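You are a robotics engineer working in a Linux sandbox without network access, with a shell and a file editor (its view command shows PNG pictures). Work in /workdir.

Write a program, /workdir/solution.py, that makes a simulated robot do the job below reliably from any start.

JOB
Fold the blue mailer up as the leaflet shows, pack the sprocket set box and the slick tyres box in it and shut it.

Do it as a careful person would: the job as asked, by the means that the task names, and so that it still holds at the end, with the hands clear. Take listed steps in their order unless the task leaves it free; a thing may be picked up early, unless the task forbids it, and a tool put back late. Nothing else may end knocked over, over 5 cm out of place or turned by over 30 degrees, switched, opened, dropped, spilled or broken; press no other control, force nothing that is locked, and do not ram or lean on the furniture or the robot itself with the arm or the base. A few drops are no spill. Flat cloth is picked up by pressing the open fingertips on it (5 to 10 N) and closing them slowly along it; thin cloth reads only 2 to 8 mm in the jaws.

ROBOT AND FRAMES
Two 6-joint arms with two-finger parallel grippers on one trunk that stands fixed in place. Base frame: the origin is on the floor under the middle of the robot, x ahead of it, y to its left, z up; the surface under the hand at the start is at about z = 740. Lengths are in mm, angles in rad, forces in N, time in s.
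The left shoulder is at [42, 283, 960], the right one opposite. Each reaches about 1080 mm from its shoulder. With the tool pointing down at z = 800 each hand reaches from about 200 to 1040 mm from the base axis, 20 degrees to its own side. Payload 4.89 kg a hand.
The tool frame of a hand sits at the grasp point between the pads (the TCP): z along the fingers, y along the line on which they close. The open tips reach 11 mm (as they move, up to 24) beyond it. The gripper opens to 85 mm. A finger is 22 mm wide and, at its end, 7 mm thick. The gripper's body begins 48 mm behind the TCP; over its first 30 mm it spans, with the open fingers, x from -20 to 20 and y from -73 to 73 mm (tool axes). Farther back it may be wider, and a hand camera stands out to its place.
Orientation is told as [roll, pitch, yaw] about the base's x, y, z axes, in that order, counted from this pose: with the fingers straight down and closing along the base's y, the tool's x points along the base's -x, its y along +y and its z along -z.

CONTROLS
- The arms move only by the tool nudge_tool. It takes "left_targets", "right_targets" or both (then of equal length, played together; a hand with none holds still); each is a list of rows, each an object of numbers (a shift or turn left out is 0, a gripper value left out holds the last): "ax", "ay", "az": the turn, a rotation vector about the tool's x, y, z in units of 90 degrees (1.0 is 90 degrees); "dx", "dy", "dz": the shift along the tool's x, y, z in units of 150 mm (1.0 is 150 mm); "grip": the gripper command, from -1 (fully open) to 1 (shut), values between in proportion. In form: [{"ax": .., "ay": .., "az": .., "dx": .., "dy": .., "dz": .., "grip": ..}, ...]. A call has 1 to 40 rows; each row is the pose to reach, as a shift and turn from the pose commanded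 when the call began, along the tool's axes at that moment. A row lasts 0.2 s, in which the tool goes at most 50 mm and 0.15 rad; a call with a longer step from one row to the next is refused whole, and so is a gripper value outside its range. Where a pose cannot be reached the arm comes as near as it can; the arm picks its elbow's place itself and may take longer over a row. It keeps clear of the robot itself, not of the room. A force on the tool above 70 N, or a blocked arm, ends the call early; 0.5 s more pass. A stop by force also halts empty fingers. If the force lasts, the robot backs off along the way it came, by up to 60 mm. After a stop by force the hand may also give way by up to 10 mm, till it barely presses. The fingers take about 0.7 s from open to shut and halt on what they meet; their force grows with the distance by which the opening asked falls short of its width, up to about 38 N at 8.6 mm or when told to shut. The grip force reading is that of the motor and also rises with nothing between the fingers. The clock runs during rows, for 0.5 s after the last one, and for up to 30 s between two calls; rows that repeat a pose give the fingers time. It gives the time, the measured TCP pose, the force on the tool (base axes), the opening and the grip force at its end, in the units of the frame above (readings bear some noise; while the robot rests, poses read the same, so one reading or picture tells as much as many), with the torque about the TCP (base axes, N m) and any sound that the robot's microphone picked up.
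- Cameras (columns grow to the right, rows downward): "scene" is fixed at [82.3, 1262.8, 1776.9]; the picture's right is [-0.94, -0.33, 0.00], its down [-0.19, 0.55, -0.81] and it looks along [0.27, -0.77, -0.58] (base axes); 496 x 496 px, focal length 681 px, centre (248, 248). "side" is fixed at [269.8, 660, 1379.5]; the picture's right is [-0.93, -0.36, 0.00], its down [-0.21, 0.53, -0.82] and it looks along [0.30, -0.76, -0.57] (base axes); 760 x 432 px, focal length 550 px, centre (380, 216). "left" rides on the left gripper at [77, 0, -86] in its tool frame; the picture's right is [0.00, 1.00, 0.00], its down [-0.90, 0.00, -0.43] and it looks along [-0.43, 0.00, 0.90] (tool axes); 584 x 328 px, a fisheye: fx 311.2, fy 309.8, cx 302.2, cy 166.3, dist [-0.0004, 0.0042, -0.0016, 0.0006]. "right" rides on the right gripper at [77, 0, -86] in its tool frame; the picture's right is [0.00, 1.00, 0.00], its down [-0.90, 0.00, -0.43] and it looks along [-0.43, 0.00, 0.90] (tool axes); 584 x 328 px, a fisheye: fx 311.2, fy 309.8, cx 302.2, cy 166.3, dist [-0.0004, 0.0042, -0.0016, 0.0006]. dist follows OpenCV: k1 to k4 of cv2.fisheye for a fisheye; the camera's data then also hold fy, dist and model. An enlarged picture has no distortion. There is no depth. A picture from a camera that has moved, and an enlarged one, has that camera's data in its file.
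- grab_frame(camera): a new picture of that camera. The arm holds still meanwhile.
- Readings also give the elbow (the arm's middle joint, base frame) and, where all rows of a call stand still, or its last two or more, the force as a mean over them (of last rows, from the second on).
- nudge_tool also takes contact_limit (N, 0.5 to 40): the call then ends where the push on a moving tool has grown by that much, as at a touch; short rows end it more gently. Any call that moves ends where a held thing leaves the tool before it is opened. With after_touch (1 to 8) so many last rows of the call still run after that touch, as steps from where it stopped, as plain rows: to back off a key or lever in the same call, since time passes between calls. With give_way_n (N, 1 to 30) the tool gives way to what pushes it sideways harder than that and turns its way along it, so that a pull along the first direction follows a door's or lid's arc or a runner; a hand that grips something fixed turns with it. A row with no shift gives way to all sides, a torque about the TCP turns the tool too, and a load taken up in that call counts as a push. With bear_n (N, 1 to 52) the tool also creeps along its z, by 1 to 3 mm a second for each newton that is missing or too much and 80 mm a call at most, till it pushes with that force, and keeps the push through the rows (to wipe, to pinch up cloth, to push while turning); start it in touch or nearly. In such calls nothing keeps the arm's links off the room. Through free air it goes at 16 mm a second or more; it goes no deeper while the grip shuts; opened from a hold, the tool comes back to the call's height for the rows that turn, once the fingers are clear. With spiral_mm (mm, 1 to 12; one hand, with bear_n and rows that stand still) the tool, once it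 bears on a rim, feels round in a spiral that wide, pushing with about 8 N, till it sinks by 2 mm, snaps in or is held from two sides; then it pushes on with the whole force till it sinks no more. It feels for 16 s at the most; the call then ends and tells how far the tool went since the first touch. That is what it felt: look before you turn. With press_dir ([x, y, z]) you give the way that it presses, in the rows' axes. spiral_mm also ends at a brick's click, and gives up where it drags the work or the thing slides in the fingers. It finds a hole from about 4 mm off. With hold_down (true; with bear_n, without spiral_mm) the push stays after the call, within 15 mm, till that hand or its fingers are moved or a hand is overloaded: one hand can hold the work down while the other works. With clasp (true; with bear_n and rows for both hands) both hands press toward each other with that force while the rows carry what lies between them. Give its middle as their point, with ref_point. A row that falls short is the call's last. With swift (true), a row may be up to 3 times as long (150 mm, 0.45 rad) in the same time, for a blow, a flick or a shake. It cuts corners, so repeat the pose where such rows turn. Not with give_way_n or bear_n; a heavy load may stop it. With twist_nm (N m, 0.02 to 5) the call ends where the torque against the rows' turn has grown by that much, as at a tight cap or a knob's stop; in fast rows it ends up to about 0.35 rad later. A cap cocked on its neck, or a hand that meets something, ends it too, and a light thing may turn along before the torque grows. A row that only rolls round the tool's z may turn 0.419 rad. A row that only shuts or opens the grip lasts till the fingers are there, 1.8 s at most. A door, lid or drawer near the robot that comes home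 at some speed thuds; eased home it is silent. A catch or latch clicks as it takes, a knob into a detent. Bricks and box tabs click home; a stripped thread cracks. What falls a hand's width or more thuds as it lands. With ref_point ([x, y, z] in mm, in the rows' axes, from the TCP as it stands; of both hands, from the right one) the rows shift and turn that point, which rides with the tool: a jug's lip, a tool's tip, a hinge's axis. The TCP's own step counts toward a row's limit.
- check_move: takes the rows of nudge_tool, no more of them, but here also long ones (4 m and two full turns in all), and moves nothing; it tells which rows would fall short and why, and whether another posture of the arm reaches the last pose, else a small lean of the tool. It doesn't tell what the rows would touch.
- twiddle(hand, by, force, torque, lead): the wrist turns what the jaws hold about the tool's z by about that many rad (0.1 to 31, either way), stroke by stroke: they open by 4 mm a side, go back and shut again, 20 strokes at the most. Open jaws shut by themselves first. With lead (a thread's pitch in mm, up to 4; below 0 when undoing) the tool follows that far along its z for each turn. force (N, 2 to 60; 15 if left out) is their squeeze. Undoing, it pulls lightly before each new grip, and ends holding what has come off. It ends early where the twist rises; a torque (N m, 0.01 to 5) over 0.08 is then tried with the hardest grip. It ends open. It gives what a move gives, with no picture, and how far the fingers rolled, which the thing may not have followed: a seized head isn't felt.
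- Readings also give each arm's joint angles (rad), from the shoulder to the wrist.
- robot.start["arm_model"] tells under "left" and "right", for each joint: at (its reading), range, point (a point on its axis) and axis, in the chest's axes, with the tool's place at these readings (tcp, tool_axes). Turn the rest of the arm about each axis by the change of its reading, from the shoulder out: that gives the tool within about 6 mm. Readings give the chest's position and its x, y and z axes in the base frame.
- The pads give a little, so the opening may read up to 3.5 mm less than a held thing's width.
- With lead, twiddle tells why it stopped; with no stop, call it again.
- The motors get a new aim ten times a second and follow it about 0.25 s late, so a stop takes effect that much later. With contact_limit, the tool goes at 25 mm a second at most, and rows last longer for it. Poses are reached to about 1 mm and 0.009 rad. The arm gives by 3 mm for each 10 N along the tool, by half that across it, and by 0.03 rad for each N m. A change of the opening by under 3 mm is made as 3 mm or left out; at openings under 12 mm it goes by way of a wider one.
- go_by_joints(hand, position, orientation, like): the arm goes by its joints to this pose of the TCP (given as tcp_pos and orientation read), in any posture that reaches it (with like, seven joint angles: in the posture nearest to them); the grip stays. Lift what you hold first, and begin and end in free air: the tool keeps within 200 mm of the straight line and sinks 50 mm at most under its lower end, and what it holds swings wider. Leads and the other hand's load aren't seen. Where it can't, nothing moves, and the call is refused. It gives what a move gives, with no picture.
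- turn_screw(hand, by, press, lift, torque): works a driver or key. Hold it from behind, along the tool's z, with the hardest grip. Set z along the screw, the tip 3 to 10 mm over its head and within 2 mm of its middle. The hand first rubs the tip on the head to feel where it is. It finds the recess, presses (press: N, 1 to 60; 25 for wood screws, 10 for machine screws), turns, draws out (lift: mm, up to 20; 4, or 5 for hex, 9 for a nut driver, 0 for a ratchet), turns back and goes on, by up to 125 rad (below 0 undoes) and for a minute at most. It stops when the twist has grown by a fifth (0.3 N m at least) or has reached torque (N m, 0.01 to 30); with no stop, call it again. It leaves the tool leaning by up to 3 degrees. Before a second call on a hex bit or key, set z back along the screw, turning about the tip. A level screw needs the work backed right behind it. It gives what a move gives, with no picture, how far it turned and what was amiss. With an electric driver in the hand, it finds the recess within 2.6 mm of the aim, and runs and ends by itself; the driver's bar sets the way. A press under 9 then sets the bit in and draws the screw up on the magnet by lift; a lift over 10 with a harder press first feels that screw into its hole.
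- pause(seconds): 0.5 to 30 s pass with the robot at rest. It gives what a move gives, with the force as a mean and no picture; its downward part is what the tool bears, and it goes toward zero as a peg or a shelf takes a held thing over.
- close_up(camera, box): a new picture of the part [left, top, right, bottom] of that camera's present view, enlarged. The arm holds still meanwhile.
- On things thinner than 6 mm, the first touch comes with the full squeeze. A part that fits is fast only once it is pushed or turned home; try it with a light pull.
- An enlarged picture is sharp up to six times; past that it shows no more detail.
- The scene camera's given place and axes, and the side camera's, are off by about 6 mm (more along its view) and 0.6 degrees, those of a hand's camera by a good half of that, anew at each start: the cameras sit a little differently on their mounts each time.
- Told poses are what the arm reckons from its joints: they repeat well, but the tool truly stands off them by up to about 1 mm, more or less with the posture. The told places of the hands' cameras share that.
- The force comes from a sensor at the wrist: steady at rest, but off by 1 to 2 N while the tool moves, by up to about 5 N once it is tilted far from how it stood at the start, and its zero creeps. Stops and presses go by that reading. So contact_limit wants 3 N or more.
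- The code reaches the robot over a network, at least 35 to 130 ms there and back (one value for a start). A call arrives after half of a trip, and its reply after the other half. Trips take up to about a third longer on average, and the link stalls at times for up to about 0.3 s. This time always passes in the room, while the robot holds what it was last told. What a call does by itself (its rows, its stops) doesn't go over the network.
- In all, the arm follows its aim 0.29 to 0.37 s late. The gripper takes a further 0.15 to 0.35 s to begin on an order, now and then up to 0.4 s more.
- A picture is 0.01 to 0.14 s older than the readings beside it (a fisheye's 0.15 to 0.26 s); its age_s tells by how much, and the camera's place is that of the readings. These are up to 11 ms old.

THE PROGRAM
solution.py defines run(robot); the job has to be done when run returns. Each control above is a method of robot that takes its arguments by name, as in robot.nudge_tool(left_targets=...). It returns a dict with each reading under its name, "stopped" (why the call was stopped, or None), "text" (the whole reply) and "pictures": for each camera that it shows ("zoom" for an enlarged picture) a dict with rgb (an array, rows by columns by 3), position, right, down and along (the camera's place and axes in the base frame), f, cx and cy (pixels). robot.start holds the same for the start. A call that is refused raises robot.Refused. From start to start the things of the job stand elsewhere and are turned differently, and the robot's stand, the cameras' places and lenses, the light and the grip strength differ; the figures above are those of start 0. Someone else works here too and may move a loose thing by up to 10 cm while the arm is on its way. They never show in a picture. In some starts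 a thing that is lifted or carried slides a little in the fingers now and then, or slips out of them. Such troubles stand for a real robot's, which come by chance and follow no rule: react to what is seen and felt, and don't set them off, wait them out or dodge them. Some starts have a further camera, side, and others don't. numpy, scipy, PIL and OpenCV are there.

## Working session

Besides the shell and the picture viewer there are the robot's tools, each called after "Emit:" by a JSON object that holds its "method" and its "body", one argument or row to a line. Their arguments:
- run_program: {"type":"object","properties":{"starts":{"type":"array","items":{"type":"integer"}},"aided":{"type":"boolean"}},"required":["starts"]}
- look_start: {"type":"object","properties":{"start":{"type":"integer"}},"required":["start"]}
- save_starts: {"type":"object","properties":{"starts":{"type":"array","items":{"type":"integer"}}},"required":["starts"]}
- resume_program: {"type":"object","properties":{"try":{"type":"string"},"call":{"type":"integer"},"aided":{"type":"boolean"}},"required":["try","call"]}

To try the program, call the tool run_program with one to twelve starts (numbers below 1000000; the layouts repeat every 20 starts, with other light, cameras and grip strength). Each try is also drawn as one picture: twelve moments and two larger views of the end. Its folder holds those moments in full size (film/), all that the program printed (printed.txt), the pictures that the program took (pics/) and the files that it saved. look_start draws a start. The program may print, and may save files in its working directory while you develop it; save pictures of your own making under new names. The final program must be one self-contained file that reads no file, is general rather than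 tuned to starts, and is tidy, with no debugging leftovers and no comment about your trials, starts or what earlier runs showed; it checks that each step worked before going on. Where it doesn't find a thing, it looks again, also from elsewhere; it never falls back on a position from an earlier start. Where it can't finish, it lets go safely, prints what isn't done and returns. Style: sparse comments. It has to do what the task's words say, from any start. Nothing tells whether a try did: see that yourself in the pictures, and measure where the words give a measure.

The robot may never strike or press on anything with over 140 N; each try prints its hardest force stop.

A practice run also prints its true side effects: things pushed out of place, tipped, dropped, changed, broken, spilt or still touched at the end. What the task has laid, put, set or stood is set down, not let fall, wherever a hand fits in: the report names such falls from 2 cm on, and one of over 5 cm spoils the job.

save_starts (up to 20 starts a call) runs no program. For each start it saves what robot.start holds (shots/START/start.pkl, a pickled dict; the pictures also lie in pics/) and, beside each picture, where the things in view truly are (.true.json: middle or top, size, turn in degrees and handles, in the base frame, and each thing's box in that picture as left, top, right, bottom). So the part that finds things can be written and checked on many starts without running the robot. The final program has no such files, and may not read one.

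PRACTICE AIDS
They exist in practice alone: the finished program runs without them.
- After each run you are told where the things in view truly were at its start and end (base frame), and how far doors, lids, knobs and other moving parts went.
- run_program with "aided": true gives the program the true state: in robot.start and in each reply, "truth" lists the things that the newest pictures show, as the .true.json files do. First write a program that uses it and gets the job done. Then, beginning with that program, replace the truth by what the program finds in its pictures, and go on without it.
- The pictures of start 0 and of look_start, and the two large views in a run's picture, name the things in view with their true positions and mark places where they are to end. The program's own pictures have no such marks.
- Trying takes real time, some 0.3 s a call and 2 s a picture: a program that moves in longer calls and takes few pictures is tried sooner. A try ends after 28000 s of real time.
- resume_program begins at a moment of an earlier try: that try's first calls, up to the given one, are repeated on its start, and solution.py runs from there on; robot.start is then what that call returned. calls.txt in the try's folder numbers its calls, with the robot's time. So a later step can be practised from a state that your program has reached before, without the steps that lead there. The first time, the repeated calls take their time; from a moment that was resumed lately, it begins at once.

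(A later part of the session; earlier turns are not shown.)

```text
truly, parts that move: blue mailer left inner wall turns from 90 (shut) to 0 (open) degrees: -0 at the start, -0 to 108.9 on the way, 86.6 at the end; blue mailer right back ear turns from 90 (shut) to 0 (open) degrees: 0 at the start, -16.3 to 152.7 on the way, 89.5 at the end; blue mailer right inner wall turns from 90 (shut) to 0 (open) degrees: -0 at the start, -0 to 109.4 on the way, 85.3 at the end; blue mailer right lid wing turns from 90 (shut) to 0 (open) degrees: 0 at the start, -0.1 to 160.9 on the way, 93.3 at the end; blue mailer right wall top turns from 90 (shut) to 0 (open) degrees: -0 at the start, -0 to 98.4 on the way, 94.1 at the end; blue mailer left wall top turns from 90 (shut) to 0 (open) degrees: -0 at the start, -1.3 to 97.9 on the way, 92.8 at the end; blue mailer right outer wall turns from 90 (shut) to 0 (open) degrees: -0 at the start, -0 to 90.4 on the way, 89.6 at the end; blue mailer left outer wall turns from 90 (shut) to 0 (open) degrees: -0 at the start, -0 to 90.4 on the way, 89.6 at the end

start 4: the program ran to its end; ended at 556 s after 268 calls; force stops 0; side effects: none; picture: runs/048_start4/film.png
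truly, at the start (base frame, mm): blue mailer middle [547.0, -3.0, 741.0], turned -89.0 degrees; sprocket set box middle [643.0, 288.0, 749.0], turned 131.0 degrees; blue mailer inside top [551.0, -3.0, 743.0], turned -89.0 degrees; slick tyres box middle [682.0, -243.0, 749.0], turned -27.0 degrees; blue mailer left inner wall middle [544.0, 181.0, 741.0], turned to -0.0 degrees (shut 90.0, open 0.0); blue mailer left wall top middle [545.0, 147.0, 741.0], turned to -0.0 degrees (shut 90.0, open 0.0); blue mailer right inner wall middle [550.0, -187.0, 741.0], turned to -0.0 degrees (shut 90.0, open 0.0); blue mailer right wall top middle [549.0, -153.0, 741.0], turned to -0.0 degrees (shut 90.0, open 0.0); blue mailer right outer wall middle [549.0, -118.0, 741.0], turned to -0.0 degrees (shut 90.0, open 0.0); blue mailer left outer wall middle [545.0, 112.0, 741.0], turned to -0.0 degrees (shut 90.0, open 0.0); blue mailer right back ear middle [630.0, -104.0, 741.0], turned to 0.0 degrees (shut 90.0, open 0.0); blue mailer left back ear middle [627.0, 101.0, 741.0], turned to 0.0 degrees (shut 90.0, open 0.0); blue mailer right front ear middle [467.0, -107.0, 741.0], turned to -0.0 degrees (shut 90.0, open 0.0); blue mailer left front ear middle [464.0, 98.0, 741.0], turned to -0.0 degrees (shut 90.0, open 0.0); blue mailer right lid wing middle [713.0, -95.0, 741.0], turned to 0.0 degrees (shut 90.0, open 0.0); blue mailer left lid wing middle [710.0, 95.0, 741.0], turned to 0.0 degrees (shut 90.0, open 0.0)
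truly, at the end (base frame, mm): blue mailer middle [532.0, 2.0, 741.0], turned -94.0 degrees; sprocket set box middle [539.0, -34.0, 752.0], turned 176.0 degrees; blue mailer inside top [536.0, 1.0, 743.0], turned -94.0 degrees; slick tyres box middle [541.0, 36.0, 752.0], turned -4.0 degrees; blue mailer left wall top middle [537.0, 82.0, 804.0], turned to 92.3 degrees (shut 90.0, open 0.0); blue mailer right wall top middle [526.0, -78.0, 804.0], turned to 94.0 degrees (shut 90.0, open 0.0); blue mailer right back ear middle [554.0, -80.0, 771.0], turned to 90.0 degrees (shut 90.0, open 0.0); blue mailer left outer wall middle [538.0, 85.0, 773.0], turned to 89.6 degrees (shut 90.0, open 0.0); blue mailer left back ear middle [565.0, 79.0, 771.0], turned to 89.5 degrees (shut 90.0, open 0.0); blue mailer left lid wing middle [538.0, 72.0, 779.0], turned to 93.9 degrees (shut 90.0, open 0.0); blue mailer right outer wall middle [525.0, -82.0, 773.0], turned to 89.6 degrees (shut 90.0, open 0.0); blue mailer right lid wing middle [528.0, -69.0, 779.0], turned to 93.9 degrees (shut 90.0, open 0.0); blue mailer left inner wall middle [537.0, 78.0, 774.0], turned to 87.1 degrees (shut 90.0, open 0.0); blue mailer right inner wall middle [526.0, -75.0, 773.0], turned to 85.3 degrees (shut 90.0, open 0.0); blue mailer left front ear middle [508.0, 84.0, 772.0], turned to 89.4 degrees (shut 90.0, open 0.0); blue mailer right front ear middle [497.0, -76.0, 772.0], turned to 89.8 degrees (shut 90.0, open 0.0)
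truly, parts that move: blue mailer left inner wall turns from 90 (shut) to 0 (open) degrees: -0 at the start, -0 to 109.9 on the way, 87.1 at the end; blue mailer left wall top turns from 90 (shut) to 0 (open) degrees: -0 at the start, -0 to 98.5 on the way, 92.3 at the end; blue mailer right inner wall turns from 90 (shut) to 0 (open) degrees: -0 at the start, -0 to 109.6 on the way, 85.3 at the end; blue mailer right wall top turns from 90 (shut) to 0 (open) degrees: -0 at the start, -0.9 to 97.8 on the way, 94 at the end; blue mailer right outer wall turns from 90 (shut) to 0 (open) degrees: -0 at the start, -0.1 to 90.5 on the way, 89.6 at the end; blue mailer left outer wall turns from 90 (shut) to 0 (open) degrees: -0 at the start, -0 to 90.4 on the way, 89.6 at the end; blue mailer right back ear turns from 90 (shut) to 0 (open) degrees: 0 at the start, -17.2 to 162.6 on the way, 90 at the end; blue mailer left back ear turns from 90 (shut) to 0 (open) degrees: 0 at the start, -17.2 to 151.9 on the way, 89.5 at the end

start 6: the program ran to its end; ended at 570 s after 270 calls; force stops 0; side effects: none; picture: runs/048_start6/film.png
truly, at the start (base frame, mm): blue mailer middle [582.0, -36.0, 741.0], turned -106.0 degrees; sprocket set box middle [617.0, 267.0, 749.0], turned 63.0 degrees; blue mailer inside top [585.0, -37.0, 743.0], turned -106.0 degrees; slick tyres box middle [609.0, -387.0, 749.0], turned 21.0 degrees; blue mailer right inner wall middle [531.0, -213.0, 741.0], turned to -0.0 degrees (shut 90.0, open 0.0); blue mailer right wall top middle [540.0, -180.0, 741.0], turned to -0.0 degrees (shut 90.0, open 0.0); blue mailer right outer wall middle [550.0, -147.0, 741.0], turned to -0.0 degrees (shut 90.0, open 0.0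); blue mailer left inner wall middle [633.0, 140.0, 741.0], turned to -0.0 degrees (shut 90.0, open 0.0); blue mailer right back ear middle [632.0, -157.0, 741.0], turned to 0.0 degrees (shut 90.0, open 0.0); blue mailer left wall top middle [623.0, 108.0, 741.0], turned to -0.0 degrees (shut 90.0, open 0.0); blue mailer right front ear middle [475.0, -112.0, 741.0], turned to -0.0 degrees (shut 90.0, open 0.0); blue mailer left outer wall middle [614.0, 74.0, 741.0], turned to -0.0 degrees (shut 90.0, open 0.0); blue mailer left front ear middle [532.0, 85.0, 741.0], turned to -0.0 degrees (shut 90.0, open 0.0); blue mailer right lid wing middle [713.0, -173.0, 741.0], turned to 0.0 degrees (shut 90.0, open 0.0); blue mailer left back ear middle [688.0, 40.0, 741.0], turned to 0.0 degrees (shut 90.0, open 0.0); blue mailer back wall middle [662.0, -59.0, 741.0], turned to -0.0 degrees (shut 90.0, open 0.0)
truly, at the end (base frame, mm): blue mailer middle [547.0, 30.0, 741.0], turned -89.0 degrees; sprocket set box middle [557.0, -5.0, 752.0], turned 0.0 degrees; blue mailer inside top [551.0, 30.0, 743.0], turned -89.0 degrees; blue mailer right wall top middle [548.0, -50.0, 804.0], turned to 93.1 degrees (shut 90.0, open 0.0); blue mailer left wall top middle [546.0, 110.0, 804.0], turned to 93.8 degrees (shut 90.0, open 0.0); blue mailer right back ear middle [576.0, -50.0, 771.0], turned to 89.5 degrees (shut 90.0, open 0.0); blue mailer right outer wall middle [548.0, -53.0, 773.0], turned to 89.6 degrees (shut 90.0, open 0.0); blue mailer left back ear middle [574.0, 110.0, 771.0], turned to 89.7 degrees (shut 90.0, open 0.0); blue mailer left outer wall middle [546.0, 114.0, 773.0], turned to 89.6 degrees (shut 90.0, open 0.0); blue mailer right lid wing middle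 [549.0, -40.0, 779.0], turned to 93.7 degrees (shut 90.0, open 0.0); blue mailer left lid wing middle [548.0, 101.0, 779.0], turned to 92.8 degrees (shut 90.0, open 0.0); blue mailer right inner wall middle [548.0, -46.0, 773.0], turned to 86.2 degrees (shut 90.0, open 0.0); blue mailer left inner wall middle [546.0, 107.0, 773.0], turned to 85.5 degrees (shut 90.0, open 0.0); blue mailer right front ear middle [518.0, -50.0, 772.0], turned to 89.4 degrees (shut 90.0, open 0.0); blue mailer left front ear middle [517.0, 110.0, 772.0], turned to 89.7 degrees (shut 90.0, open 0.0); blue mailer lid middle [547.0, 30.0, 802.0], turned to 91.4 degrees (shut 90.0, open 0.0)
truly, parts that move: blue mailer right inner wall turns from 90 (shut) to 0 (open) degrees: -0 at the start, -0 to 110.2 on the way, 86.2 at the end; blue mailer right wall top turns from 90 (shut) to 0 (open) degrees: -0 at the start, -0 to 98.3 on the way, 93.1 at the end; blue mailer right outer wall turns from 90 (shut) to 0 (open) degrees: -0 at the start, -0 to 90.4 on the way, 89.6 at the end; blue mailer left inner wall turns from 90 (shut) to 0 (open) degrees: -0 at the start, -0 to 109 on the way, 85.5 at the end; blue mailer right back ear turns from 90 (shut) to 0 (open) degrees: 0 at the start, -16.6 to 152.7 on the way, 89.5 at the end; blue mailer left wall top turns from 90 (shut) to 0 (open) degrees: -0 at the start, -1.3 to 98 on the way, 93.8 at the end; blue mailer right front ear turns from 90 (shut) to 0 (open) degrees: -0 at the start, -43.5 to 157.4 on the way, 89.4 at the end; blue mailer left outer wall turns from 90 (shut) to 0 (open) degrees: -0 at the start, -0.3 to 90.5 on the way, 89.6 at the end

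start 7: the program ran to its end; ended at 570 s after 259 calls; force stops 0; side effects: none; picture: runs/048_start7/film.png
truly, at the start (base frame, mm): blue mailer middle [479.0, 65.0, 741.0], turned -67.0 degrees; sprocket set box middle [546.0, 364.0, 749.0], turned -58.0 degrees; blue mailer inside top [483.0, 67.0, 743.0], turned -67.0 degrees; slick tyres box middle [547.0, -229.0, 749.0], turned 112.0 degrees; blue mailer right inner wall middle [550.0, -105.0, 741.0], turned to -0.0 degrees (shut 90.0, open 0.0); blue mailer right wall top middle [537.0, -73.0, 741.0], turned to -0.0 degrees (shut 90.0, open 0.0); blue mailer right outer wall middle [524.0, -41.0, 741.0], turned to -0.0 degrees (shut 90.0, open 0.0); blue mailer right front ear middle [444.0, -61.0, 741.0], turned to -0.0 degrees (shut 90.0, open 0.0); mailer leaflet middle [878.0, 187.0, 873.0], turned -87.0 degrees; blue mailer right back ear middle [594.0, 2.0, 741.0], turned to 0.0 degrees (shut 90.0, open 0.0); blue mailer left lid wing middle [595.0, 216.0, 741.0], turned to 0.0 degrees (shut 90.0, open 0.0); blue mailer tuck flap middle [703.0, 158.0, 741.0], turned to -0.0 degrees (shut 90.0, open 0.0); blue mailer front wall middle [403.0, 33.0, 741.0], turned to 0.0 degrees (shut 90.0, open 0.0); blue mailer right lid wing middle [668.0, 41.0, 741.0], turned to 0.0 degrees (shut 90.0, open 0.0); blue mailer back wall middle [556.0, 97.0, 741.0], turned to -0.0 degrees (shut 90.0, open 0.0); blue mailer lid middle [631.0, 128.0, 741.0], turned to -0.0 degrees (shut 90.0, open 0.0)
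truly, at the end (base frame, mm): blue mailer middle [470.0, 156.0, 741.0], turned -90.0 degrees; sprocket set box middle [480.0, 120.0, 752.0], turned 1.0 degrees; blue mailer inside top [474.0, 156.0, 743.0], turned -90.0 degrees; slick tyres box middle [476.0, 189.0, 752.0], turned -178.0 degrees; blue mailer left wall top middle [469.0, 236.0, 804.0], turned to 93.6 degrees (shut 90.0, open 0.0); blue mailer right wall top middle [470.0, 76.0, 804.0], turned to 93.3 degrees (shut 90.0, open 0.0); blue mailer left back ear middle [497.0, 236.0, 771.0], turned to 89.5 degrees (shut 90.0, open 0.0); blue mailer right back ear middle [499.0, 76.0, 771.0], turned to 89.5 degrees (shut 90.0, open 0.0); blue mailer left outer wall middle [469.0, 239.0, 773.0], turned to 89.6 degrees (shut 90.0, open 0.0); blue mailer right outer wall middle [470.0, 72.0, 773.0], turned to 89.6 degrees (shut 90.0, open 0.0); blue mailer left lid wing middle [471.0, 227.0, 779.0], turned to 93.3 degrees (shut 90.0, open 0.0); blue mailer right lid wing middle [472.0, 85.0, 779.0], turned to 92.9 degrees (shut 90.0, open 0.0); blue mailer left inner wall middle [469.0, 232.0, 773.0], turned to 85.7 degrees (shut 90.0, open 0.0); blue mailer right inner wall middle [470.0, 79.0, 773.0], turned to 86.1 degrees (shut 90.0, open 0.0); blue mailer right front ear middle [441.0, 76.0, 772.0], turned to 89.5 degrees (shut 90.0, open 0.0); blue mailer left front ear middle [440.0, 236.0, 772.0], turned to 89.4 degrees (shut 90.0, open 0.0)
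truly, parts that move: blue mailer right inner wall turns from 90 (shut) to 0 (open) degrees: -0 at the start, -0 to 108.8 on the way, 86.1 at the end; blue mailer right wall top turns from 90 (shut) to 0 (open) degrees: -0 at the start, -1.6 to 97.7 on the way, 93.3 at the end; blue mailer right outer wall turns from 90 (shut) to 0 (open) degrees: -0 at the start, -0.1 to 90.5 on the way, 89.6 at the end; blue mailer right front ear turns from 90 (shut) to 0 (open) degrees: -0 at the start, -28.8 to 155.8 on the way, 89.5 at the end; blue mailer right back ear turns from 90 (shut) to 0 (open) degrees: 0 at the start, -19.7 to 160 on the way, 89.5 at the end; blue mailer left lid wing turns from 90 (shut) to 0 (open) degrees: 0 at the start, -0.2 to 160.9 on the way, 93.3 at the end; blue mailer tuck flap turns from 90 (shut) to 0 (open) degrees: -0 at the start, -0 to 121.1 on the way, 88.2 at the end; blue mailer front wall turns from 90 (shut) to 0 (open) degrees: 0 at the start, 0 to 147.4 on the way, 89.2 at the end

start 8: the program ran to its end; ended at 544 s after 247 calls; force stops 0; side effects: tyre box was dropped, not set down; slick tyres box was let fall 6 cm into its place; picture: runs/048_start8/film.png
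truly, at the start (base frame, mm): blue mailer middle [533.0, -76.0, 741.0], turned -116.0 degrees; sprocket set box middle [668.0, 300.0, 749.0], turned 177.0 degrees; blue mailer inside top [537.0, -78.0, 743.0], turned -116.0 degrees; slick tyres box middle [655.0, -363.0, 749.0], turned -95.0 degrees; blue mailer left inner wall middle [612.0, 90.0, 741.0], turned to -0.0 degrees (shut 90.0, open 0.0); blue mailer left wall top middle [598.0, 59.0, 741.0], turned to -0.0 degrees (shut 90.0, open 0.0); blue mailer right lid wing middle [640.0, -233.0, 741.0], turned to 0.0 degrees (shut 90.0, open 0.0); blue mailer right back ear middle [562.0, -204.0, 741.0], turned to 0.0 degrees (shut 90.0, open 0.0); blue mailer right inner wall middle [454.0, -242.0, 741.0], turned to -0.0 degrees (shut 90.0, open 0.0); blue mailer left outer wall middle [583.0, 28.0, 741.0], turned to -0.0 degrees (shut 90.0, open 0.0); blue mailer right wall top middle [468.0, -211.0, 741.0], turned to -0.0 degrees (shut 90.0, open 0.0); blue mailer left front ear middle [504.0, 52.0, 741.0], turned to -0.0 degrees (shut 90.0, open 0.0); blue mailer right outer wall middle [483.0, -180.0, 741.0], turned to -0.0 degrees (shut 90.0, open 0.0); blue mailer left back ear middle [651.0, -19.0, 741.0], turned to 0.0 degrees (shut 90.0, open 0.0); blue mailer lid middle [681.0, -147.0, 741.0], turned to -0.0 degrees (shut 90.0, open 0.0); blue mailer back wall middle [608.0, -112.0, 741.0], turned to -0.0 degrees (shut 90.0, open 0.0)
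truly, at the end (base frame, mm): blue mailer middle [524.0, 1.0, 741.0], turned -90.0 degrees; sprocket set box middle [534.0, -31.0, 752.0], turned 180.0 degrees; blue mailer inside top [528.0, 1.0, 743.0], turned -90.0 degrees; slick tyres box middle [524.0, -23.0, 770.0], turned -179.0 degrees; blue mailer right wall top middle [523.0, -79.0, 804.0], turned to 93.8 degrees (shut 90.0, open 0.0); blue mailer left wall top middle [524.0, 81.0, 804.0], turned to 93.8 degrees (shut 90.0, open 0.0); blue mailer right back ear middle [552.0, -79.0, 771.0], turned to 89.5 degrees (shut 90.0, open 0.0); blue mailer right outer wall middle [523.0, -82.0, 773.0], turned to 89.6 degrees (shut 90.0, open 0.0); blue mailer left back ear middle [552.0, 81.0, 771.0], turned to 89.7 degrees (shut 90.0, open 0.0); blue mailer left outer wall middle [524.0, 85.0, 773.0], turned to 89.6 degrees (shut 90.0, open 0.0); blue mailer right lid wing middle [525.0, -69.0, 779.0], turned to 94.0 degrees (shut 90.0, open 0.0); blue mailer left lid wing middle [525.0, 72.0, 779.0], turned to 92.8 degrees (shut 90.0, open 0.0); blue mailer right inner wall middle [523.0, -75.0, 773.0], turned to 85.5 degrees (shut 90.0, open 0.0); blue mailer left inner wall middle [524.0, 78.0, 773.0], turned to 85.5 degrees (shut 90.0, open 0.0); blue mailer right front ear middle [494.0, -79.0, 772.0], turned to 89.4 degrees (shut 90.0, open 0.0); blue mailer left front ear middle [495.0, 81.0, 772.0], turned to 89.8 degrees (shut 90.0, open 0.0)
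truly, parts that move: blue mailer left inner wall turns from 90 (shut) to 0 (open) degrees: -0 at the start, -0 to 110.1 on the way, 85.5 at the end; blue mailer left wall top turns from 90 (shut) to 0 (open) degrees: -0 at the start, -1.5 to 97.2 on the way, 93.8 at the end; blue mailer right lid wing turns from 90 (shut) to 0 (open) degrees: 0 at the start, -0.2 to 162 on the way, 94 at the end; blue mailer right back ear turns from 90 (shut) to 0 (open) degrees: 0 at the start, -18.6 to 153.1 on the way, 89.5 at the end; blue mailer right inner wall turns from 90 (shut) to 0 (open) degrees: -0 at the start, -0 to 110.6 on the way, 85.5 at the end; blue mailer left outer wall turns from 90 (shut) to 0 (open) degrees: -0 at the start, -0.1 to 90.5 on the way, 89.6 at the end; blue mailer right wall top turns from 90 (shut) to 0 (open) degrees: -0 at the start, -0 to 98.4 on the way, 93.8 at the end; blue mailer left front ear turns from 90 (shut) to 0 (open) degrees: -0 at the start, -39 to 159.8 on the way, 89.8 at the end

start 9: the program ran to its end; ended at 555 s after 248 calls; force stops 0; side effects: tyre box was dropped, not set down; slick tyres box was let fall 6 cm into its place; picture: runs/048_start9/film.png
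truly, at the start (base frame, mm): blue mailer middle [417.0, 36.0, 741.0], turned -96.0 degrees; sprocket set box middle [529.0, 348.0, 749.0], turned 32.0 degrees; blue mailer inside top [421.0, 36.0, 743.0], turned -96.0 degrees; slick tyres box middle [518.0, -338.0, 749.0], turned -150.0 degrees; mailer leaflet middle [837.0, -64.0, 873.0], turned -92.0 degrees; blue mailer left lid wing middle [590.0, 114.0, 741.0], turned to 0.0 degrees (shut 90.0, open 0.0); blue mailer right lid wing middle [571.0, -75.0, 741.0], turned to 0.0 degrees (shut 90.0, open 0.0); blue mailer left back ear middle [508.0, 130.0, 741.0], turned to 0.0 degrees (shut 90.0, open 0.0); blue mailer left inner wall middle [435.0, 219.0, 741.0], turned to -0.0 degrees (shut 90.0, open 0.0); orange club t-shirt middle [615.0, -634.0, 773.0], its own corners (two of the hem, then the upper outer ends) [[549.0, -637.0, 741.0], [605.0, -639.0, 741.0], [643.0, -733.0, 741.0], [557.0, -556.0, 746.0]], the middle of its top edge [697.0, -640.0, 742.0], 20% lying open; blue mailer left wall top middle [432.0, 186.0, 741.0], turned to -0.0 degrees (shut 90.0, open 0.0); blue mailer right back ear middle [488.0, -74.0, 741.0], turned to 0.0 degrees (shut 90.0, open 0.0); blue mailer left outer wall middle [428.0, 151.0, 741.0], turned to -0.0 degrees (shut 90.0, open 0.0); blue mailer tuck flap middle [658.0, 12.0, 741.0], turned to -0.0 degrees (shut 90.0, open 0.0); blue mailer lid middle [580.0, 20.0, 741.0], turned to -0.0 degrees (shut 90.0, open 0.0); blue mailer right inner wall middle [398.0, -146.0, 741.0], turned to -0.0 degrees (shut 90.0, open 0.0)
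truly, at the end (base frame, mm): blue mailer middle [414.0, 2.0, 741.0], turned -91.0 degrees; sprocket set box middle [424.0, -29.0, 752.0], turned -1.0 degrees; blue mailer inside top [418.0, 2.0, 743.0], turned -91.0 degrees; slick tyres box middle [413.0, -24.0, 770.0], turned 179.0 degrees; blue mailer right wall top middle [412.0, -78.0, 804.0], turned to 93.7 degrees (shut 90.0, open 0.0); blue mailer left wall top middle [416.0, 82.0, 804.0], turned to 93.9 degrees (shut 90.0, open 0.0); blue mailer right back ear middle [440.0, -79.0, 771.0], turned to 89.5 degrees (shut 90.0, open 0.0); blue mailer right outer wall middle [412.0, -81.0, 773.0], turned to 89.6 degrees (shut 90.0, open 0.0); blue mailer left back ear middle [444.0, 82.0, 771.0], turned to 89.5 degrees (shut 90.0, open 0.0); blue mailer left outer wall middle [416.0, 86.0, 773.0], turned to 89.6 degrees (shut 90.0, open 0.0); blue mailer right lid wing middle [414.0, -68.0, 779.0], turned to 94.4 degrees (shut 90.0, open 0.0); blue mailer left lid wing middle [417.0, 73.0, 779.0], turned to 92.9 degrees (shut 90.0, open 0.0); blue mailer right inner wall middle [412.0, -74.0, 773.0], turned to 85.6 degrees (shut 90.0, open 0.0); blue mailer left inner wall middle [416.0, 78.0, 773.0], turned to 85.4 degrees (shut 90.0, open 0.0); blue mailer left front ear middle [386.0, 83.0, 772.0], turned to 89.6 degrees (shut 90.0, open 0.0); blue mailer right front ear middle [383.0, -77.0, 772.0], turned to 89.4 degrees (shut 90.0, open 0.0)
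truly, parts that move: blue mailer left lid wing turns from 90 (shut) to 0 (open) degrees: 0 at the start, 0 to 159.9 on the way, 92.9 at the end; blue mailer right lid wing turns from 90 (shut) to 0 (open) degrees: 0 at the start, -0.3 to 162.8 on the way, 94.4 at the end; blue mailer left back ear turns from 90 (shut) to 0 (open) degrees: 0 at the start, -20.4 to 157.9 on the way, 89.5 at the end; blue mailer left inner wall turns from 90 (shut) to 0 (open) degrees: -0 at the start, -0 to 108.4 on the way, 85.4 at the end; blue mailer left wall top turns from 90 (shut) to 0 (open) degrees: -0 at the start, -1.2 to 98 on the way, 93.9 at the end; blue mailer right back ear turns from 90 (shut) to 0 (open) degrees: 0 at the start, -20.4 to 155.3 on the way, 89.5 at the end; blue mailer left outer wall turns from 90 (shut) to 0 (open) degrees: -0 at the start, -0 to 90.4 on the way, 89.6 at the end; blue mailer tuck flap turns from 90 (shut) to 0 (open) degrees: -0 at the start, -0 to 124.5 on the way, 88.2 at the end

start 12: the program ran to its end; ended at 580 s after 268 calls; force stops 0; side effects: gear box was dropped, not set down; sprocket set box was let fall 8 cm into its place; picture: runs/048_start12/film.png
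truly, at the start (base frame, mm): blue mailer middle [386.0, 12.0, 741.0], turned -40.0 degrees; sprocket set box middle [469.0, 325.0, 749.0], turned -51.0 degrees; blue mailer inside top [389.0, 15.0, 743.0], turned -40.0 degrees; slick tyres box middle [455.0, -304.0, 749.0], turned 134.0 degrees; blue mailer tuck flap middle [542.0, 198.0, 741.0], turned to -0.0 degrees (shut 90.0, open 0.0); blue mailer lid middle [492.0, 138.0, 741.0], turned to -0.0 degrees (shut 90.0, open 0.0); blue mailer left lid wing middle [419.0, 199.0, 741.0], turned to 0.0 degrees (shut 90.0, open 0.0); blue mailer right lid wing middle [565.0, 77.0, 741.0], turned to 0.0 degrees (shut 90.0, open 0.0); blue mailer back wall middle [440.0, 76.0, 741.0], turned to -0.0 degrees (shut 90.0, open 0.0); blue mailer left back ear middle [360.0, 140.0, 741.0], turned to 0.0 degrees (shut 90.0, open 0.0); blue mailer right back ear middle [517.0, 9.0, 741.0], turned to 0.0 degrees (shut 90.0, open 0.0); blue mailer right inner wall middle [527.0, -106.0, 741.0], turned to -0.0 degrees (shut 90.0, open 0.0); blue mailer right wall top middle [501.0, -84.0, 741.0], turned to -0.0 degrees (shut 90.0, open 0.0); blue mailer right front ear middle [413.0, -117.0, 741.0], turned to -0.0 degrees (shut 90.0, open 0.0); blue mailer right outer wall middle [475.0, -62.0, 741.0], turned to -0.0 degrees (shut 90.0, open 0.0); blue mailer left outer wall middle [298.0, 86.0, 741.0], turned to -0.0 degrees (shut 90.0, open 0.0)
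truly, at the end (base frame, mm): blue mailer middle [414.0, 25.0, 741.0], turned -88.0 degrees; sprocket set box middle [417.0, 27.0, 752.0], turned 0.0 degrees; blue mailer inside top [418.0, 25.0, 743.0], turned -88.0 degrees; slick tyres box middle [419.0, 69.0, 762.0], turned 180.0 degrees; blue mailer right wall top middle [416.0, -56.0, 804.0], turned to 93.9 degrees (shut 90.0, open 0.0); blue mailer left wall top middle [411.0, 105.0, 804.0], turned to 92.7 degrees (shut 90.0, open 0.0); blue mailer right back ear middle [444.0, -55.0, 771.0], turned to 89.5 degrees (shut 90.0, open 0.0); blue mailer right outer wall middle [416.0, -59.0, 773.0], turned to 89.6 degrees (shut 90.0, open 0.0); blue mailer left back ear middle [440.0, 105.0, 771.0], turned to 89.5 degrees (shut 90.0, open 0.0); blue mailer right lid wing middle [417.0, -46.0, 779.0], turned to 94.0 degrees (shut 90.0, open 0.0); blue mailer left lid wing middle [413.0, 97.0, 779.0], turned to 89.0 degrees (shut 90.0, open 0.0); blue mailer left outer wall middle [411.0, 108.0, 773.0], turned to 89.6 degrees (shut 90.0, open 0.0); blue mailer right inner wall middle [416.0, -52.0, 773.0], turned to 85.4 degrees (shut 90.0, open 0.0); blue mailer left inner wall middle [412.0, 101.0, 774.0], turned to 86.6 degrees (shut 90.0, open 0.0); blue mailer right front ear middle [387.0, -56.0, 772.0], turned to 89.6 degrees (shut 90.0, open 0.0); blue mailer left front ear middle [382.0, 104.0, 772.0], turned to 89.4 degrees (shut 90.0, open 0.0)
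truly, parts that move: blue mailer tuck flap turns from 90 (shut) to 0 (open) degrees: -0 at the start, -0 to 122.4 on the way, 88.2 at the end; blue mailer lid turns from 90 (shut) to 0 (open) degrees: -0 at the start, -4.7 to 91.5 on the way, 91.4 at the end; blue mailer left lid wing turns from 90 (shut) to 0 (open) degrees: 0 at the start, -0.2 to 160.8 on the way, 89 at the end; blue mailer right lid wing turns from 90 (shut) to 0 (open) degrees: 0 at the start, 0 to 161.3 on the way, 94 at the end; blue mailer back wall turns from 90 (shut) to 0 (open) degrees: -0 at the start, -0 to 145.2 on the way, 89.4 at the end; blue mailer left back ear turns from 90 (shut) to 0 (open) degrees: 0 at the start, -20 to 154.4 on the way, 89.5 at the end; blue mailer right back ear turns from 90 (shut) to 0 (open) degrees: 0 at the start, -20 to 158 on the way, 89.5 at the end; blue mailer right inner wall turns from 90 (shut) to 0 (open) degrees: -0 at the start, -0 to 108.7 on the way, 85.4 at the end

start 13: the program ran to its end; ended at 673 s after 323 calls; force stops 0; side effects: tyre box was dropped, not set down; slick tyres box was let fall 8 cm into its place; picture: runs/048_start13/film.png
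truly, at the start (base frame, mm): blue mailer middle [451.0, -15.0, 741.0], turned -83.0 degrees; sprocket set box middle [577.0, 275.0, 749.0], turned 129.0 degrees; blue mailer inside top [455.0, -14.0, 743.0], turned -83.0 degrees; slick tyres box middle [509.0, -392.0, 749.0], turned 1.0 degrees; blue mailer right inner wall middle [474.0, -197.0, 741.0], turned to -0.0 degrees (shut 90.0, open 0.0); blue mailer right wall top middle [469.0, -163.0, 741.0], turned to -0.0 degrees (shut 90.0, open 0.0); blue mailer right back ear middle [544.0, -106.0, 741.0], turned to 0.0 degrees (shut 90.0, open 0.0); blue mailer left lid wing middle [602.0, 100.0, 741.0], turned to 0.0 degrees (shut 90.0, open 0.0); blue mailer right outer wall middle [465.0, -129.0, 741.0], turned to -0.0 degrees (shut 90.0, open 0.0); blue mailer right lid wing middle [626.0, -88.0, 741.0], turned to 0.0 degrees (shut 90.0, open 0.0); blue mailer left back ear middle [519.0, 97.0, 741.0], turned to 0.0 degrees (shut 90.0, open 0.0); blue mailer right front ear middle [383.0, -127.0, 741.0], turned to -0.0 degrees (shut 90.0, open 0.0); blue mailer tuck flap middle [691.0, 16.0, 741.0], turned to -0.0 degrees (shut 90.0, open 0.0); blue mailer left inner wall middle [428.0, 168.0, 741.0], turned to -0.0 degrees (shut 90.0, open 0.0); blue mailer left wall top middle [432.0, 134.0, 741.0], turned to -0.0 degrees (shut 90.0, open 0.0); blue mailer lid middle [614.0, 6.0, 741.0], turned to -0.0 degrees (shut 90.0, open 0.0)
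truly, at the end (base frame, mm): blue mailer middle [437.0, -11.0, 741.0], turned -90.0 degrees; sprocket set box middle [448.0, -46.0, 752.0], turned 179.0 degrees; blue mailer inside top [441.0, -11.0, 743.0], turned -90.0 degrees; slick tyres box middle [441.0, 39.0, 752.0], turned 0.0 degrees; blue mailer right wall top middle [438.0, -91.0, 804.0], turned to 93.7 degrees (shut 90.0, open 0.0); blue mailer left wall top middle [437.0, 69.0, 804.0], turned to 93.9 degrees (shut 90.0, open 0.0); blue mailer right lid wing middle [434.0, -82.0, 792.0], turned to 92.5 degrees (shut 90.0, open 0.0); blue mailer left lid wing middle [434.0, 60.0, 792.0], turned to 92.5 degrees (shut 90.0, open 0.0); blue mailer right back ear middle [466.0, -91.0, 771.0], turned to 89.5 degrees (shut 90.0, open 0.0); blue mailer right outer wall middle [438.0, -95.0, 773.0], turned to 89.6 degrees (shut 90.0, open 0.0); blue mailer left back ear middle [465.0, 69.0, 771.0], turned to 89.5 degrees (shut 90.0, open 0.0); blue mailer left outer wall middle [437.0, 72.0, 773.0], turned to 89.6 degrees (shut 90.0, open 0.0); blue mailer right inner wall middle [438.0, -88.0, 773.0], turned to 85.6 degrees (shut 90.0, open 0.0); blue mailer left inner wall middle [437.0, 65.0, 773.0], turned to 85.4 degrees (shut 90.0, open 0.0); blue mailer right front ear middle [408.0, -91.0, 772.0], turned to 89.4 degrees (shut 90.0, open 0.0); blue mailer left front ear middle [408.0, 69.0, 772.0], turned to 89.4 degrees (shut 90.0, open 0.0)
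truly, parts that move: blue mailer right inner wall turns from 90 (shut) to 0 (open) degrees: -0 at the start, -0 to 110.5 on the way, 85.6 at the end; blue mailer right wall top turns from 90 (shut) to 0 (open) degrees: -0 at the start, -1.3 to 97 on the way, 93.7 at the end; blue mailer right back ear turns from 90 (shut) to 0 (open) degrees: 0 at the start, -19 to 163 on the way, 89.5 at the end; blue mailer left lid wing turns from 90 (shut) to 0 (open) degrees: 0 at the start, -0.3 to 159.6 on the way, 92.5 at the end; blue mailer right outer wall turns from 90 (shut) to 0 (open) degrees: -0 at the start, -0.1 to 90.4 on the way, 89.6 at the end; blue mailer right lid wing turns from 90 (shut) to 0 (open) degrees: 0 at the start, 0 to 159.4 on the way, 92.5 at the end; blue mailer left back ear turns from 90 (shut) to 0 (open) degrees: 0 at the start, -19 to 153.7 on the way, 89.5 at the end; blue mailer right front ear turns from 90 (shut) to 0 (open) degrees: -0 at the start, -41.2 to 157.3 on the way, 89.4 at the end

start 14: the program ran to its end; ended at 579 s after 266 calls; force stops 0; side effects: none; picture: runs/048_start14/film.png
truly, at the start (base frame, mm): blue mailer middle [660.0, -9.0, 741.0], turned -126.0 degrees; sprocket set box middle [658.0, 381.0, 749.0], turned 101.0 degrees; blue mailer inside top [663.0, -11.0, 743.0], turned -126.0 degrees; slick tyres box middle [697.0, -295.0, 749.0], turned 74.0 degrees; blue mailer right inner wall middle [552.0, -158.0, 741.0], turned to -0.0 degrees (shut 90.0, open 0.0); blue mailer right wall top middle [572.0, -130.0, 741.0], turned to -0.0 degrees (shut 90.0, open 0.0); blue mailer right back ear middle [666.0, -140.0, 741.0], turned to 0.0 degrees (shut 90.0, open 0.0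); blue mailer right outer wall middle [593.0, -102.0, 741.0], turned to -0.0 degrees (shut 90.0, open 0.0); blue mailer right lid wing middle [737.0, -182.0, 741.0], turned to 0.0 degrees (shut 90.0, open 0.0); blue mailer right front ear middle [534.0, -44.0, 741.0], turned to -0.0 degrees (shut 90.0, open 0.0); blue mailer left front ear middle [654.0, 122.0, 741.0], turned to -0.0 degrees (shut 90.0, open 0.0); blue mailer back wall middle [728.0, -58.0, 741.0], turned to -0.0 degrees (shut 90.0, open 0.0); blue mailer left inner wall middle [768.0, 140.0, 741.0], turned to -0.0 degrees (shut 90.0, open 0.0); blue mailer left wall top middle [748.0, 112.0, 741.0], turned to -0.0 degrees (shut 90.0, open 0.0); blue mailer lid middle [793.0, -106.0, 741.0], turned to -0.0 degrees (shut 90.0, open 0.0); blue mailer left outer wall middle [728.0, 84.0, 741.0], turned to -0.0 degrees (shut 90.0, open 0.0)
truly, at the end (base frame, mm): blue mailer middle [642.0, -2.0, 741.0], turned -92.0 degrees; sprocket set box middle [651.0, -35.0, 752.0], turned 178.0 degrees; blue mailer inside top [646.0, -2.0, 743.0], turned -92.0 degrees; slick tyres box middle [650.0, 35.0, 752.0], turned -1.0 degrees; blue mailer right wall top middle [639.0, -82.0, 804.0], turned to 93.4 degrees (shut 90.0, open 0.0); blue mailer left wall top middle [644.0, 78.0, 804.0], turned to 93.2 degrees (shut 90.0, open 0.0); blue mailer right back ear middle [668.0, -83.0, 771.0], turned to 89.5 degrees (shut 90.0, open 0.0); blue mailer right outer wall middle [639.0, -85.0, 773.0], turned to 89.6 degrees (shut 90.0, open 0.0); blue mailer left outer wall middle [644.0, 82.0, 773.0], turned to 89.6 degrees (shut 90.0, open 0.0); blue mailer left back ear middle [672.0, 77.0, 771.0], turned to 89.7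 degrees (shut 90.0, open 0.0); blue mailer right lid wing middle [641.0, -72.0, 779.0], turned to 94.3 degrees (shut 90.0, open 0.0); blue mailer left lid wing middle [645.0, 69.0, 779.0], turned to 93.0 degrees (shut 90.0, open 0.0); blue mailer right inner wall middle [639.0, -78.0, 773.0], turned to 86.0 degrees (shut 90.0, open 0.0); blue mailer left inner wall middle [644.0, 74.0, 773.0], turned to 86.1 degrees (shut 90.0, open 0.0); blue mailer left front ear middle [615.0, 79.0, 772.0], turned to 89.7 degrees (shut 90.0, open 0.0); blue mailer right front ear middle [610.0, -81.0, 772.0], turned to 89.4 degrees (shut 90.0, open 0.0)
truly, parts that move: blue mailer right inner wall turns from 90 (shut) to 0 (open) degrees: -0 at the start, -0 to 110.4 on the way, 86 at the end; blue mailer right wall top turns from 90 (shut) to 0 (open) degrees: -0 at the start, -0 to 98.5 on the way, 93.4 at the end; blue mailer right back ear turns from 90 (shut) to 0 (open) degrees: 0 at the start, -16.4 to 153.9 on the way, 89.5 at the end; blue mailer right outer wall turns from 90 (shut) to 0 (open) degrees: -0 at the start, -0 to 90.4 on the way, 89.6 at the end; blue mailer right lid wing turns from 90 (shut) to 0 (open) degrees: 0 at the start, -0.5 to 162.6 on the way, 94.3 at the end; blue mailer right front ear turns from 90 (shut) to 0 (open) degrees: -0 at the start, -36.2 to 158.3 on the way, 89.4 at the end; blue mailer left front ear turns from 90 (shut) to 0 (open) degrees: -0 at the start, -36.2 to 157.9 on the way, 89.7 at the end; blue mailer back wall turns from 90 (shut) to 0 (open) degrees: -0 at the start, -0 to 143.8 on the way, 90.8 at the end

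start 15: the program ran to its end; ended at 640 s after 296 calls; force stops 0; side effects: none; picture: runs/048_start15/film.png
truly, at the start (base frame, mm): blue mailer middle [438.0, 1.0, 741.0], turned 146.0 degrees; sprocket set box middle [528.0, 299.0, 749.0], turned 174.0 degrees; blue mailer inside top [436.0, -3.0, 743.0], turned 146.0 degrees; slick tyres box middle [517.0, -342.0, 749.0], turned 87.0 degrees; blue mailer left inner wall middle [590.0, -102.0, 741.0], turned to -0.0 degrees (shut 90.0, open 0.0); blue mailer left wall top middle [562.0, -83.0, 741.0], turned to -0.0 degrees (shut 90.0, open 0.0); mailer leaflet middle [858.0, 59.0, 873.0], turned -109.0 degrees; blue mailer left outer wall middle [533.0, -64.0, 741.0], turned to -0.0 degrees (shut 90.0, open 0.0); blue mailer left back ear middle [478.0, -124.0, 741.0], turned to 0.0 degrees (shut 90.0, open 0.0); blue mailer left lid wing middle [425.0, -189.0, 741.0], turned to 0.0 degrees (shut 90.0, open 0.0); blue mailer left front ear middle [569.0, 11.0, 741.0], turned to -0.0 degrees (shut 90.0, open 0.0); blue mailer front wall middle [484.0, 69.0, 741.0], turned to 0.0 degrees (shut 90.0, open 0.0)
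truly, at the end (base frame, mm): blue mailer middle [426.0, -30.0, 741.0], turned -90.0 degrees; sprocket set box middle [437.0, -64.0, 752.0], turned -180.0 degrees; blue mailer inside top [430.0, -30.0, 743.0], turned -90.0 degrees; slick tyres box middle [433.0, 6.0, 752.0], turned 1.0 degrees; blue mailer right wall top middle [426.0, -110.0, 804.0], turned to 93.8 degrees (shut 90.0, open 0.0); blue mailer left wall top middle [426.0, 50.0, 804.0], turned to 92.7 degrees (shut 90.0, open 0.0); blue mailer right back ear middle [455.0, -110.0, 771.0], turned to 89.5 degrees (shut 90.0, open 0.0); blue mailer right outer wall middle [426.0, -114.0, 773.0], turned to 89.6 degrees (shut 90.0, open 0.0); blue mailer left back ear middle [454.0, 50.0, 771.0], turned to 89.5 degrees (shut 90.0, open 0.0); blue mailer right lid wing middle [428.0, -101.0, 779.0], turned to 93.0 degrees (shut 90.0, open 0.0); blue mailer left outer wall middle [426.0, 53.0, 773.0], turned to 89.6 degrees (shut 90.0, open 0.0); blue mailer left lid wing middle [428.0, 40.0, 779.0], turned to 93.6 degrees (shut 90.0, open 0.0); blue mailer right inner wall middle [426.0, -107.0, 773.0], turned to 85.5 degrees (shut 90.0, open 0.0); blue mailer left inner wall middle [426.0, 46.0, 774.0], turned to 86.7 degrees (shut 90.0, open 0.0); blue mailer right front ear middle [397.0, -110.0, 772.0], turned to 89.4 degrees (shut 90.0, open 0.0); blue mailer left front ear middle [397.0, 50.0, 772.0], turned to 89.6 degrees (shut 90.0, open 0.0)
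truly, parts that move: blue mailer left inner wall turns from 90 (shut) to 0 (open) degrees: -0 at the start, -0 to 108.9 on the way, 86.7 at the end; blue mailer left wall top turns from 90 (shut) to 0 (open) degrees: -0 at the start, -1.4 to 97.8 on the way, 92.7 at the end; blue mailer left outer wall turns from 90 (shut) to 0 (open) degrees: -0 at the start, -0 to 90.4 on the way, 89.6 at the end; blue mailer left back ear turns from 90 (shut) to 0 (open) degrees: 0 at the start, -22.5 to 157.7 on the way, 89.5 at the end; blue mailer left lid wing turns from 90 (shut) to 0 (open) degrees: 0 at the start, 0 to 161 on the way, 93.6 at the end; blue mailer left front ear turns from 90 (shut) to 0 (open) degrees: -0 at the start, -50 to 158.9 on the way, 89.6 at the end; blue mailer front wall turns from 90 (shut) to 0 (open) degrees: 0 at the start, 0 to 152.6 on the way, 89.2 at the end; blue mailer right front ear turns from 90 (shut) to 0 (open) degrees: -0 at the start, -50 to 159.1 on the way, 89.4 at the end
```

```bash
cd /workdir && for i in 0 4 6 12 13 14 15; do echo "--- $i"; awk '/INJECT/{f=1} f' runs/048_start$i/log.txt | grep -E "INJECT|^== (Pack|Shut)|pushed|^[A-Z]|^home|^set" | sed -E 's/#[0-9]+ t[0-9]+//' | cut -c1-120 | head -14; grep "true" runs/048_start$i/log.txt | tail -2;  tail -1 runs/048_start$i/log.txt | cut -c1-150; done; awk '/INJECT/{f=1} f' runs/048_start13/log.txt | head -8
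```

```text
--- 0
INJECT near 301.21761104112863
pushed  L[24.1 -0.2 54.5] F[0 0 0] M[117 4 1] 5 0
== Packing the sprocket set box  M[0 -1 1] 0 0
set  L[32.3 -7.2 12.5] F[1 0 0] g49.1 M[0 -1 1] 0 0
== Packing the slick tyres box  M[0 -1 1] -0 0
pushed  R[44.3 -0.2 54.5] F[0 0 1] M[-49 1 1] -1 0
== Packing the slick tyres box  M[0 -1 1] 0 0
set  R[-34.8 -7.2 11.8] F[-1 1 1] g45.1 M[0 -1 1] 0 0
== Shutting the lid  M[0 -1 1] 0 0 LLW93
home  L[-8.5 -30.5 60.1] F[-1 2 11] g73.5 R[87.2 -4.3 59.2] F[1 -2 20] g45.6 M[0 -1 1] 0 0
The mailer is folded, packed and shut.
true sproc [36. 10. 11.] 0 0
true slick [-36. 7. 11.] 1 0
The mailer is folded, packed and shut.
--- 4
INJECT near 254.7380359580653
pushed  L[-7.3 -0.4 55.9] F[-1 0 3] M[83 -1 1] 0 0
== Packing the sprocket set box  M[0 0 1] 1 0
set  L[32.4 -7.5 12.3] F[0 0 1] g49.9 M[0 0 1] 1 0
== Packing the slick tyres box  M[1 -1 1] 0 0
pushed  R[27.1 0.1 54.6] F[1 0 0] M[-66 1 1] -1 0
== Packing the slick tyres box  M[1 -1 1] 1 0
set  R[-35.2 -7.3 12.7] F[0 -1 1] g45.3 M[1 -1 1] 1 0
== Shutting the lid  M[1 -1 1] 1 0 LLW94
home  L[-8.4 -30.8 60.1] F[0 2 11] g73.2 R[88.7 -4. 59.4] F[2 -3 22] g45.9 M[1 -1 1] 1 0 L92 TF88
The mailer is folded, packed and shut.
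true sproc [35. 9. 11.] 0 0
true slick [-35. 7. 11.] 0 0
The mailer is folded, packed and shut.
--- 6
INJECT near -295.0990265260305
pushed  R[-52.2 -0.4 55.5] F[1 0 4] M[-143 -1 1] -1 0 BW89
== Packing the sprocket set box  M[0 -2 1] -0 0
pushed  L[-5.4 -0.1 55.5] F[-1 -2 3] M[86 0 1] 1 0
== Packing the sprocket set box  M[0 -2 1] -0 0
set  L[32.2 -8. 12.2] F[0 -2 1] g50.1 M[0 -2 1] -0 0
== Packing the slick tyres box  M[1 -2 1] -0 0
set  R[-34.5 -7.7 12.2] F[-1 0 1] g45.6 M[1 -2 1] -0 0
== Shutting the lid  M[0 -1 1] 0 0 RLW94
home  L[-87.5 -3.9 58.7] F[-2 -5 21] g46.0 R[7.9 -30.7 59.9] F[-2 1 11] g74.4 M[1 -1 1] 0 0
The mailer is folded, packed and shut.
true sproc [35. 9. 11.] -1 0
true slick [-35. 8. 11.] 0 0
The mailer is folded, packed and shut.
--- 12
INJECT cross slip [-2.5 -8. 85.5]
Packing the sprocket set box: injected
== Packing the slick tyres box  M[1 -1 1] -0 0
Packing the slick tyres box: the right hand does not hold the slick tyres box as it should
== Packing the slick tyres box  M[1 -2 1] -0 0
set  R[-34.3 -8.6 29.9] F[0 0 0] g45.3 M[1 -2 1] -0 0
== Shutting the lid  M[1 -2 1] -0 0 LLW93
home  L[-8.3 -29.7 59.4] F[-2 1 11] g75.2 R[87. -4.8 59.8] F[2 -2 22] g45.3 M[1 -3 1] 2 0
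The mailer is folded, packed and shut.
true sproc [-2. 3. 11.] -2 0
true slick [-44. 7. 21.] -2 28
The mailer is folded, packed and shut.
--- 13
INJECT cross slip [0.9 -8. 85.7]
Packing the slick tyres box: injected
== Shutting the lid  M[0 -2 1] 0 0 LLW92
home  L[-8.2 -30.5 70.4] F[-1 2 11] g73.6 R[88. -3.1 59.7] F[3 -2 21] g45.1 M[0 -1 1] 0 0
== Shutting the lid  M[1 2 1] 0 0 BW91
home  L[-8.2 -30.3 71.5] F[0 3 11] g72.3 R[87.9 -3.9 60.3] F[1 -4 22] g45.6 M[0 2 1] 0 0
== Shutting the lid  M[0 2 1] 0 0
home  L[-8.3 -30.5 71.2] F[0 2 12] g73.3 R[88.3 -3.6 60. ] F[1 -2 22] g45.6 M[0 2 1] 0 0
== Shutting the lid  M[0 1 1] -0 0
home  L[-7.7 -30.4 71. ] F[1 2 12] g73.3 R[87.6 -3.9 60.4] F[1 -2 22] g45.6 M[0 1 1] -0 0
== Shutting the lid  M[0 1 1] -0 0
home  L[-8.4 -29.4 71.2] F[-2 2 12] g72.3 R[88.2 -3.6 60. ] F[1 -2 22] g45.6 M[0 1 1] -0 0
Stopped: Shutting the lid did not work. Not done: shutting the mailer.
true sproc [35. 11. 11.] -1 0
true slick [-50. 4. 11.] 0 180
Stopped: Shutting the lid did not work. Not done: shutting the mailer.
--- 14
INJECT l90 x
Shutting the lid: injected
== Shutting the lid  M[0 2 1] -0 0 BW91 L45 TF59
home  L[-88.1 -4.5 58.3] F[-3 -1 21] g45.2 R[8.5 -30. 60.4] F[1 3 11] g72.8 M[1 3 1] -0 0
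The mailer is folded, packed and shut.
true sproc [33. 10. 11.] 0 0
true slick [-37. 7. 11.] 1 0
The mailer is folded, packed and shut.
--- 15
INJECT cross slip [-107. -8. 82.6]
Packing the sprocket set box: injected
== Packing the sprocket set box  M[0 -1 1] -1 0
pushed  L[-59.3 1.2 56.1] F[0 0 2] M[0 -1 1] -1 0
== Packing the sprocket set box  M[-32 -2 1] -1 0
set  L[33.1 -6.7 11.4] F[1 0 0] g49.7 M[0 -1 1] 0 0
== Packing the slick tyres box  M[1 -1 1] 0 0
Packing the slick tyres box: stopped in row 8 (right hand): the held thing left the tool; the commanded pose is now the 
== Packing the slick tyres box  M[2 -2 1] 0 0
INJECT cross slip [186.4 -8. 54.7]
Packing the slick tyres box: injected
== Packing the slick tyres box  M[1 -1 1] 0 0
set  R[-34.8 -7.2 12.5] F[0 -1 1] g45.5 M[1 0 1] 0 0
== Shutting the lid  M[1 -1 1] -0 0 RLW93
true sproc [34. 11. 11.] 0 180
true slick [-36. 7. 11.] 1 0
The mailer is folded, packed and shut.
INJECT cross slip [0.9 -8. 85.7]
true sproc [34. 10. 11.] -1 0
true slick [-51. 4. 11.] 0 180
Packing the slick tyres box: injected
see 0 68662 0.05 [433.4 -12.8 -90. ] err[1.4 -0.8 -0. ] FW90/89 BW88/89 L2/-1 TF-3/0
true sproc [34. 10. 11.] -1 0
true slick [-51. 4. 11.] 0 180
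slick tyres box[0.41, 0.4, 0.39, 0.36, 0.26, 0.78, 0.8, 0.78] #212 t449 M[-1 -1 1] 0 0
```

```bash
cd /workdir && grep -B9 -A6 "does not hold" runs/048_start12/log.txt | cut -c1-170; echo; grep -B4 -A3 "Packing the slick tyres box: stopped" runs/048_start15/log.txt | cut -c1-170; for s in 51137 51522 52034; do echo $s; cat runs/045_start$s/printed.txt | cut -c1-200; done; grep -h "held thing left" runs/0[34]*/log.txt | grep -v "row [1-4] " | cut -c1-80 | sort | uniq -c | sort -rn | head
```

```text
true slick [328. 41. 8.] -47 0
sprocket set box[0.83, 0.84, 0.83, 0.81, 0.8, 0.81, 0.8, 0.8] #182 t413 M[1 -1 1] -0 0
box [412. 22.8 -1.5] err[-0. -3.2 -0.5]
slick tyres box[0.76, 0.2, 0.04, 0.04, 0.9, 0.3, 0.04, 0.04] #182 t413 M[1 -1 1] -0 0
box [457. -305.2 -46.5] err[2. -1.2 -0.5]
== Packing the slick tyres box #182 t413 M[1 -1 1] -0 0
box0.90 #185 t420 R[321.5 33.5 58.8] F[0 0 0] g71.3 M[1 -1 1] -0 0
box [457. -303.7 -46.5] err[2. 0.3 -0.5]
grip #188 t425 R[319.7 33.1 3.5] F[0 0 0] g37.3 M[1 -1 1] -0 0
Packing the slick tyres box: the right hand does not hold the slick tyres box as it should
see 0 78920 0.03 [409.6 23.6 -88.8] err[1.6 0.6 0.2] FW89/89 BW88/89 L1/-1 TF-1/0
true sproc [-3. 4. 11.] -2 0
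true slick [278. -30. 8.] -48 0
slick tyres box[0.81, 0.21, 0.04, 0.03, 0.9, 0.31, 0.04, 0.04] #192 t431 M[1 -2 1] -0 0
box [383.6 -255.9 -46.5] err[0.6 -0.9 0.5]
== Packing the slick tyres box #192 t431 M[1 -2 1] -0 0

box0.90 #207 t458 R[326.6 99.3 59. ] F[0 0 0] g72.8 M[1 -1 1] 0 0
box [515.7 -340.9 -92.5] err[-1.3 1.1 0.5]
grip #210 t463 R[325. 96.2 3.8] F[0 0 1] g45.5 M[1 -1 1] 0 0
! 211 ['stopped in row 8 (right hand): the held thing left the tool; the commanded pose is now t
Packing the slick tyres box: stopped in row 8 (right hand): the held thing left the tool; the commanded pose is now the measured one
see 0 83027 0.03 [420.6 -26.5 -90.2] err[1.6 1.5 -0.2] FW89/89 BW87/89 L3/-1 TF-3/0
true sproc [33. 11. 11.] 0 180
true slick [284. 73. 8.] 63 0
51137
Packing the sprocket set box: stopped in row 7 (left hand): the held thing left the tool; the commanded pose is now the measured one
The mailer is folded, packed and shut.
51522
Packing the slick tyres box: stopped in row 9 (right hand): the held thing left the tool; the commanded pose is now the measured one
The mailer is folded, packed and shut.
52034
Packing the slick tyres box: stopped in row 6 (right hand): the held thing left the tool; the commanded pose is now the measured one
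The mailer is folded, packed and shut.
      1 Packing the sprocket set box: stopped in row 8 (left hand): the held thing left 
      1 Packing the sprocket set box: stopped in row 7 (left hand): the held thing left 
      1 Packing the sprocket set box: stopped in row 5 (left hand): the held thing left 
      1 Packing the slick tyres box: stopped in row 8 (right hand): the held thing left 
      1 Packing the slick tyres box: stopped in row 6 (right hand): the held thing left 
      1 ! 244 ['stopped in row 5 (left hand): the held thing left the tool; the commande
      1 ! 216 ['stopped in row 6 (right hand): the held thing left the tool; the command
      1 ! 211 ['stopped in row 8 (right hand): the held thing left the tool; the command
      1 ! 175 ['stopped in row 5 (left hand): the held thing left the tool; the commande
      1 ! 172 ['stopped in row 8 (left hand): the held thing left the tool; the commande
```

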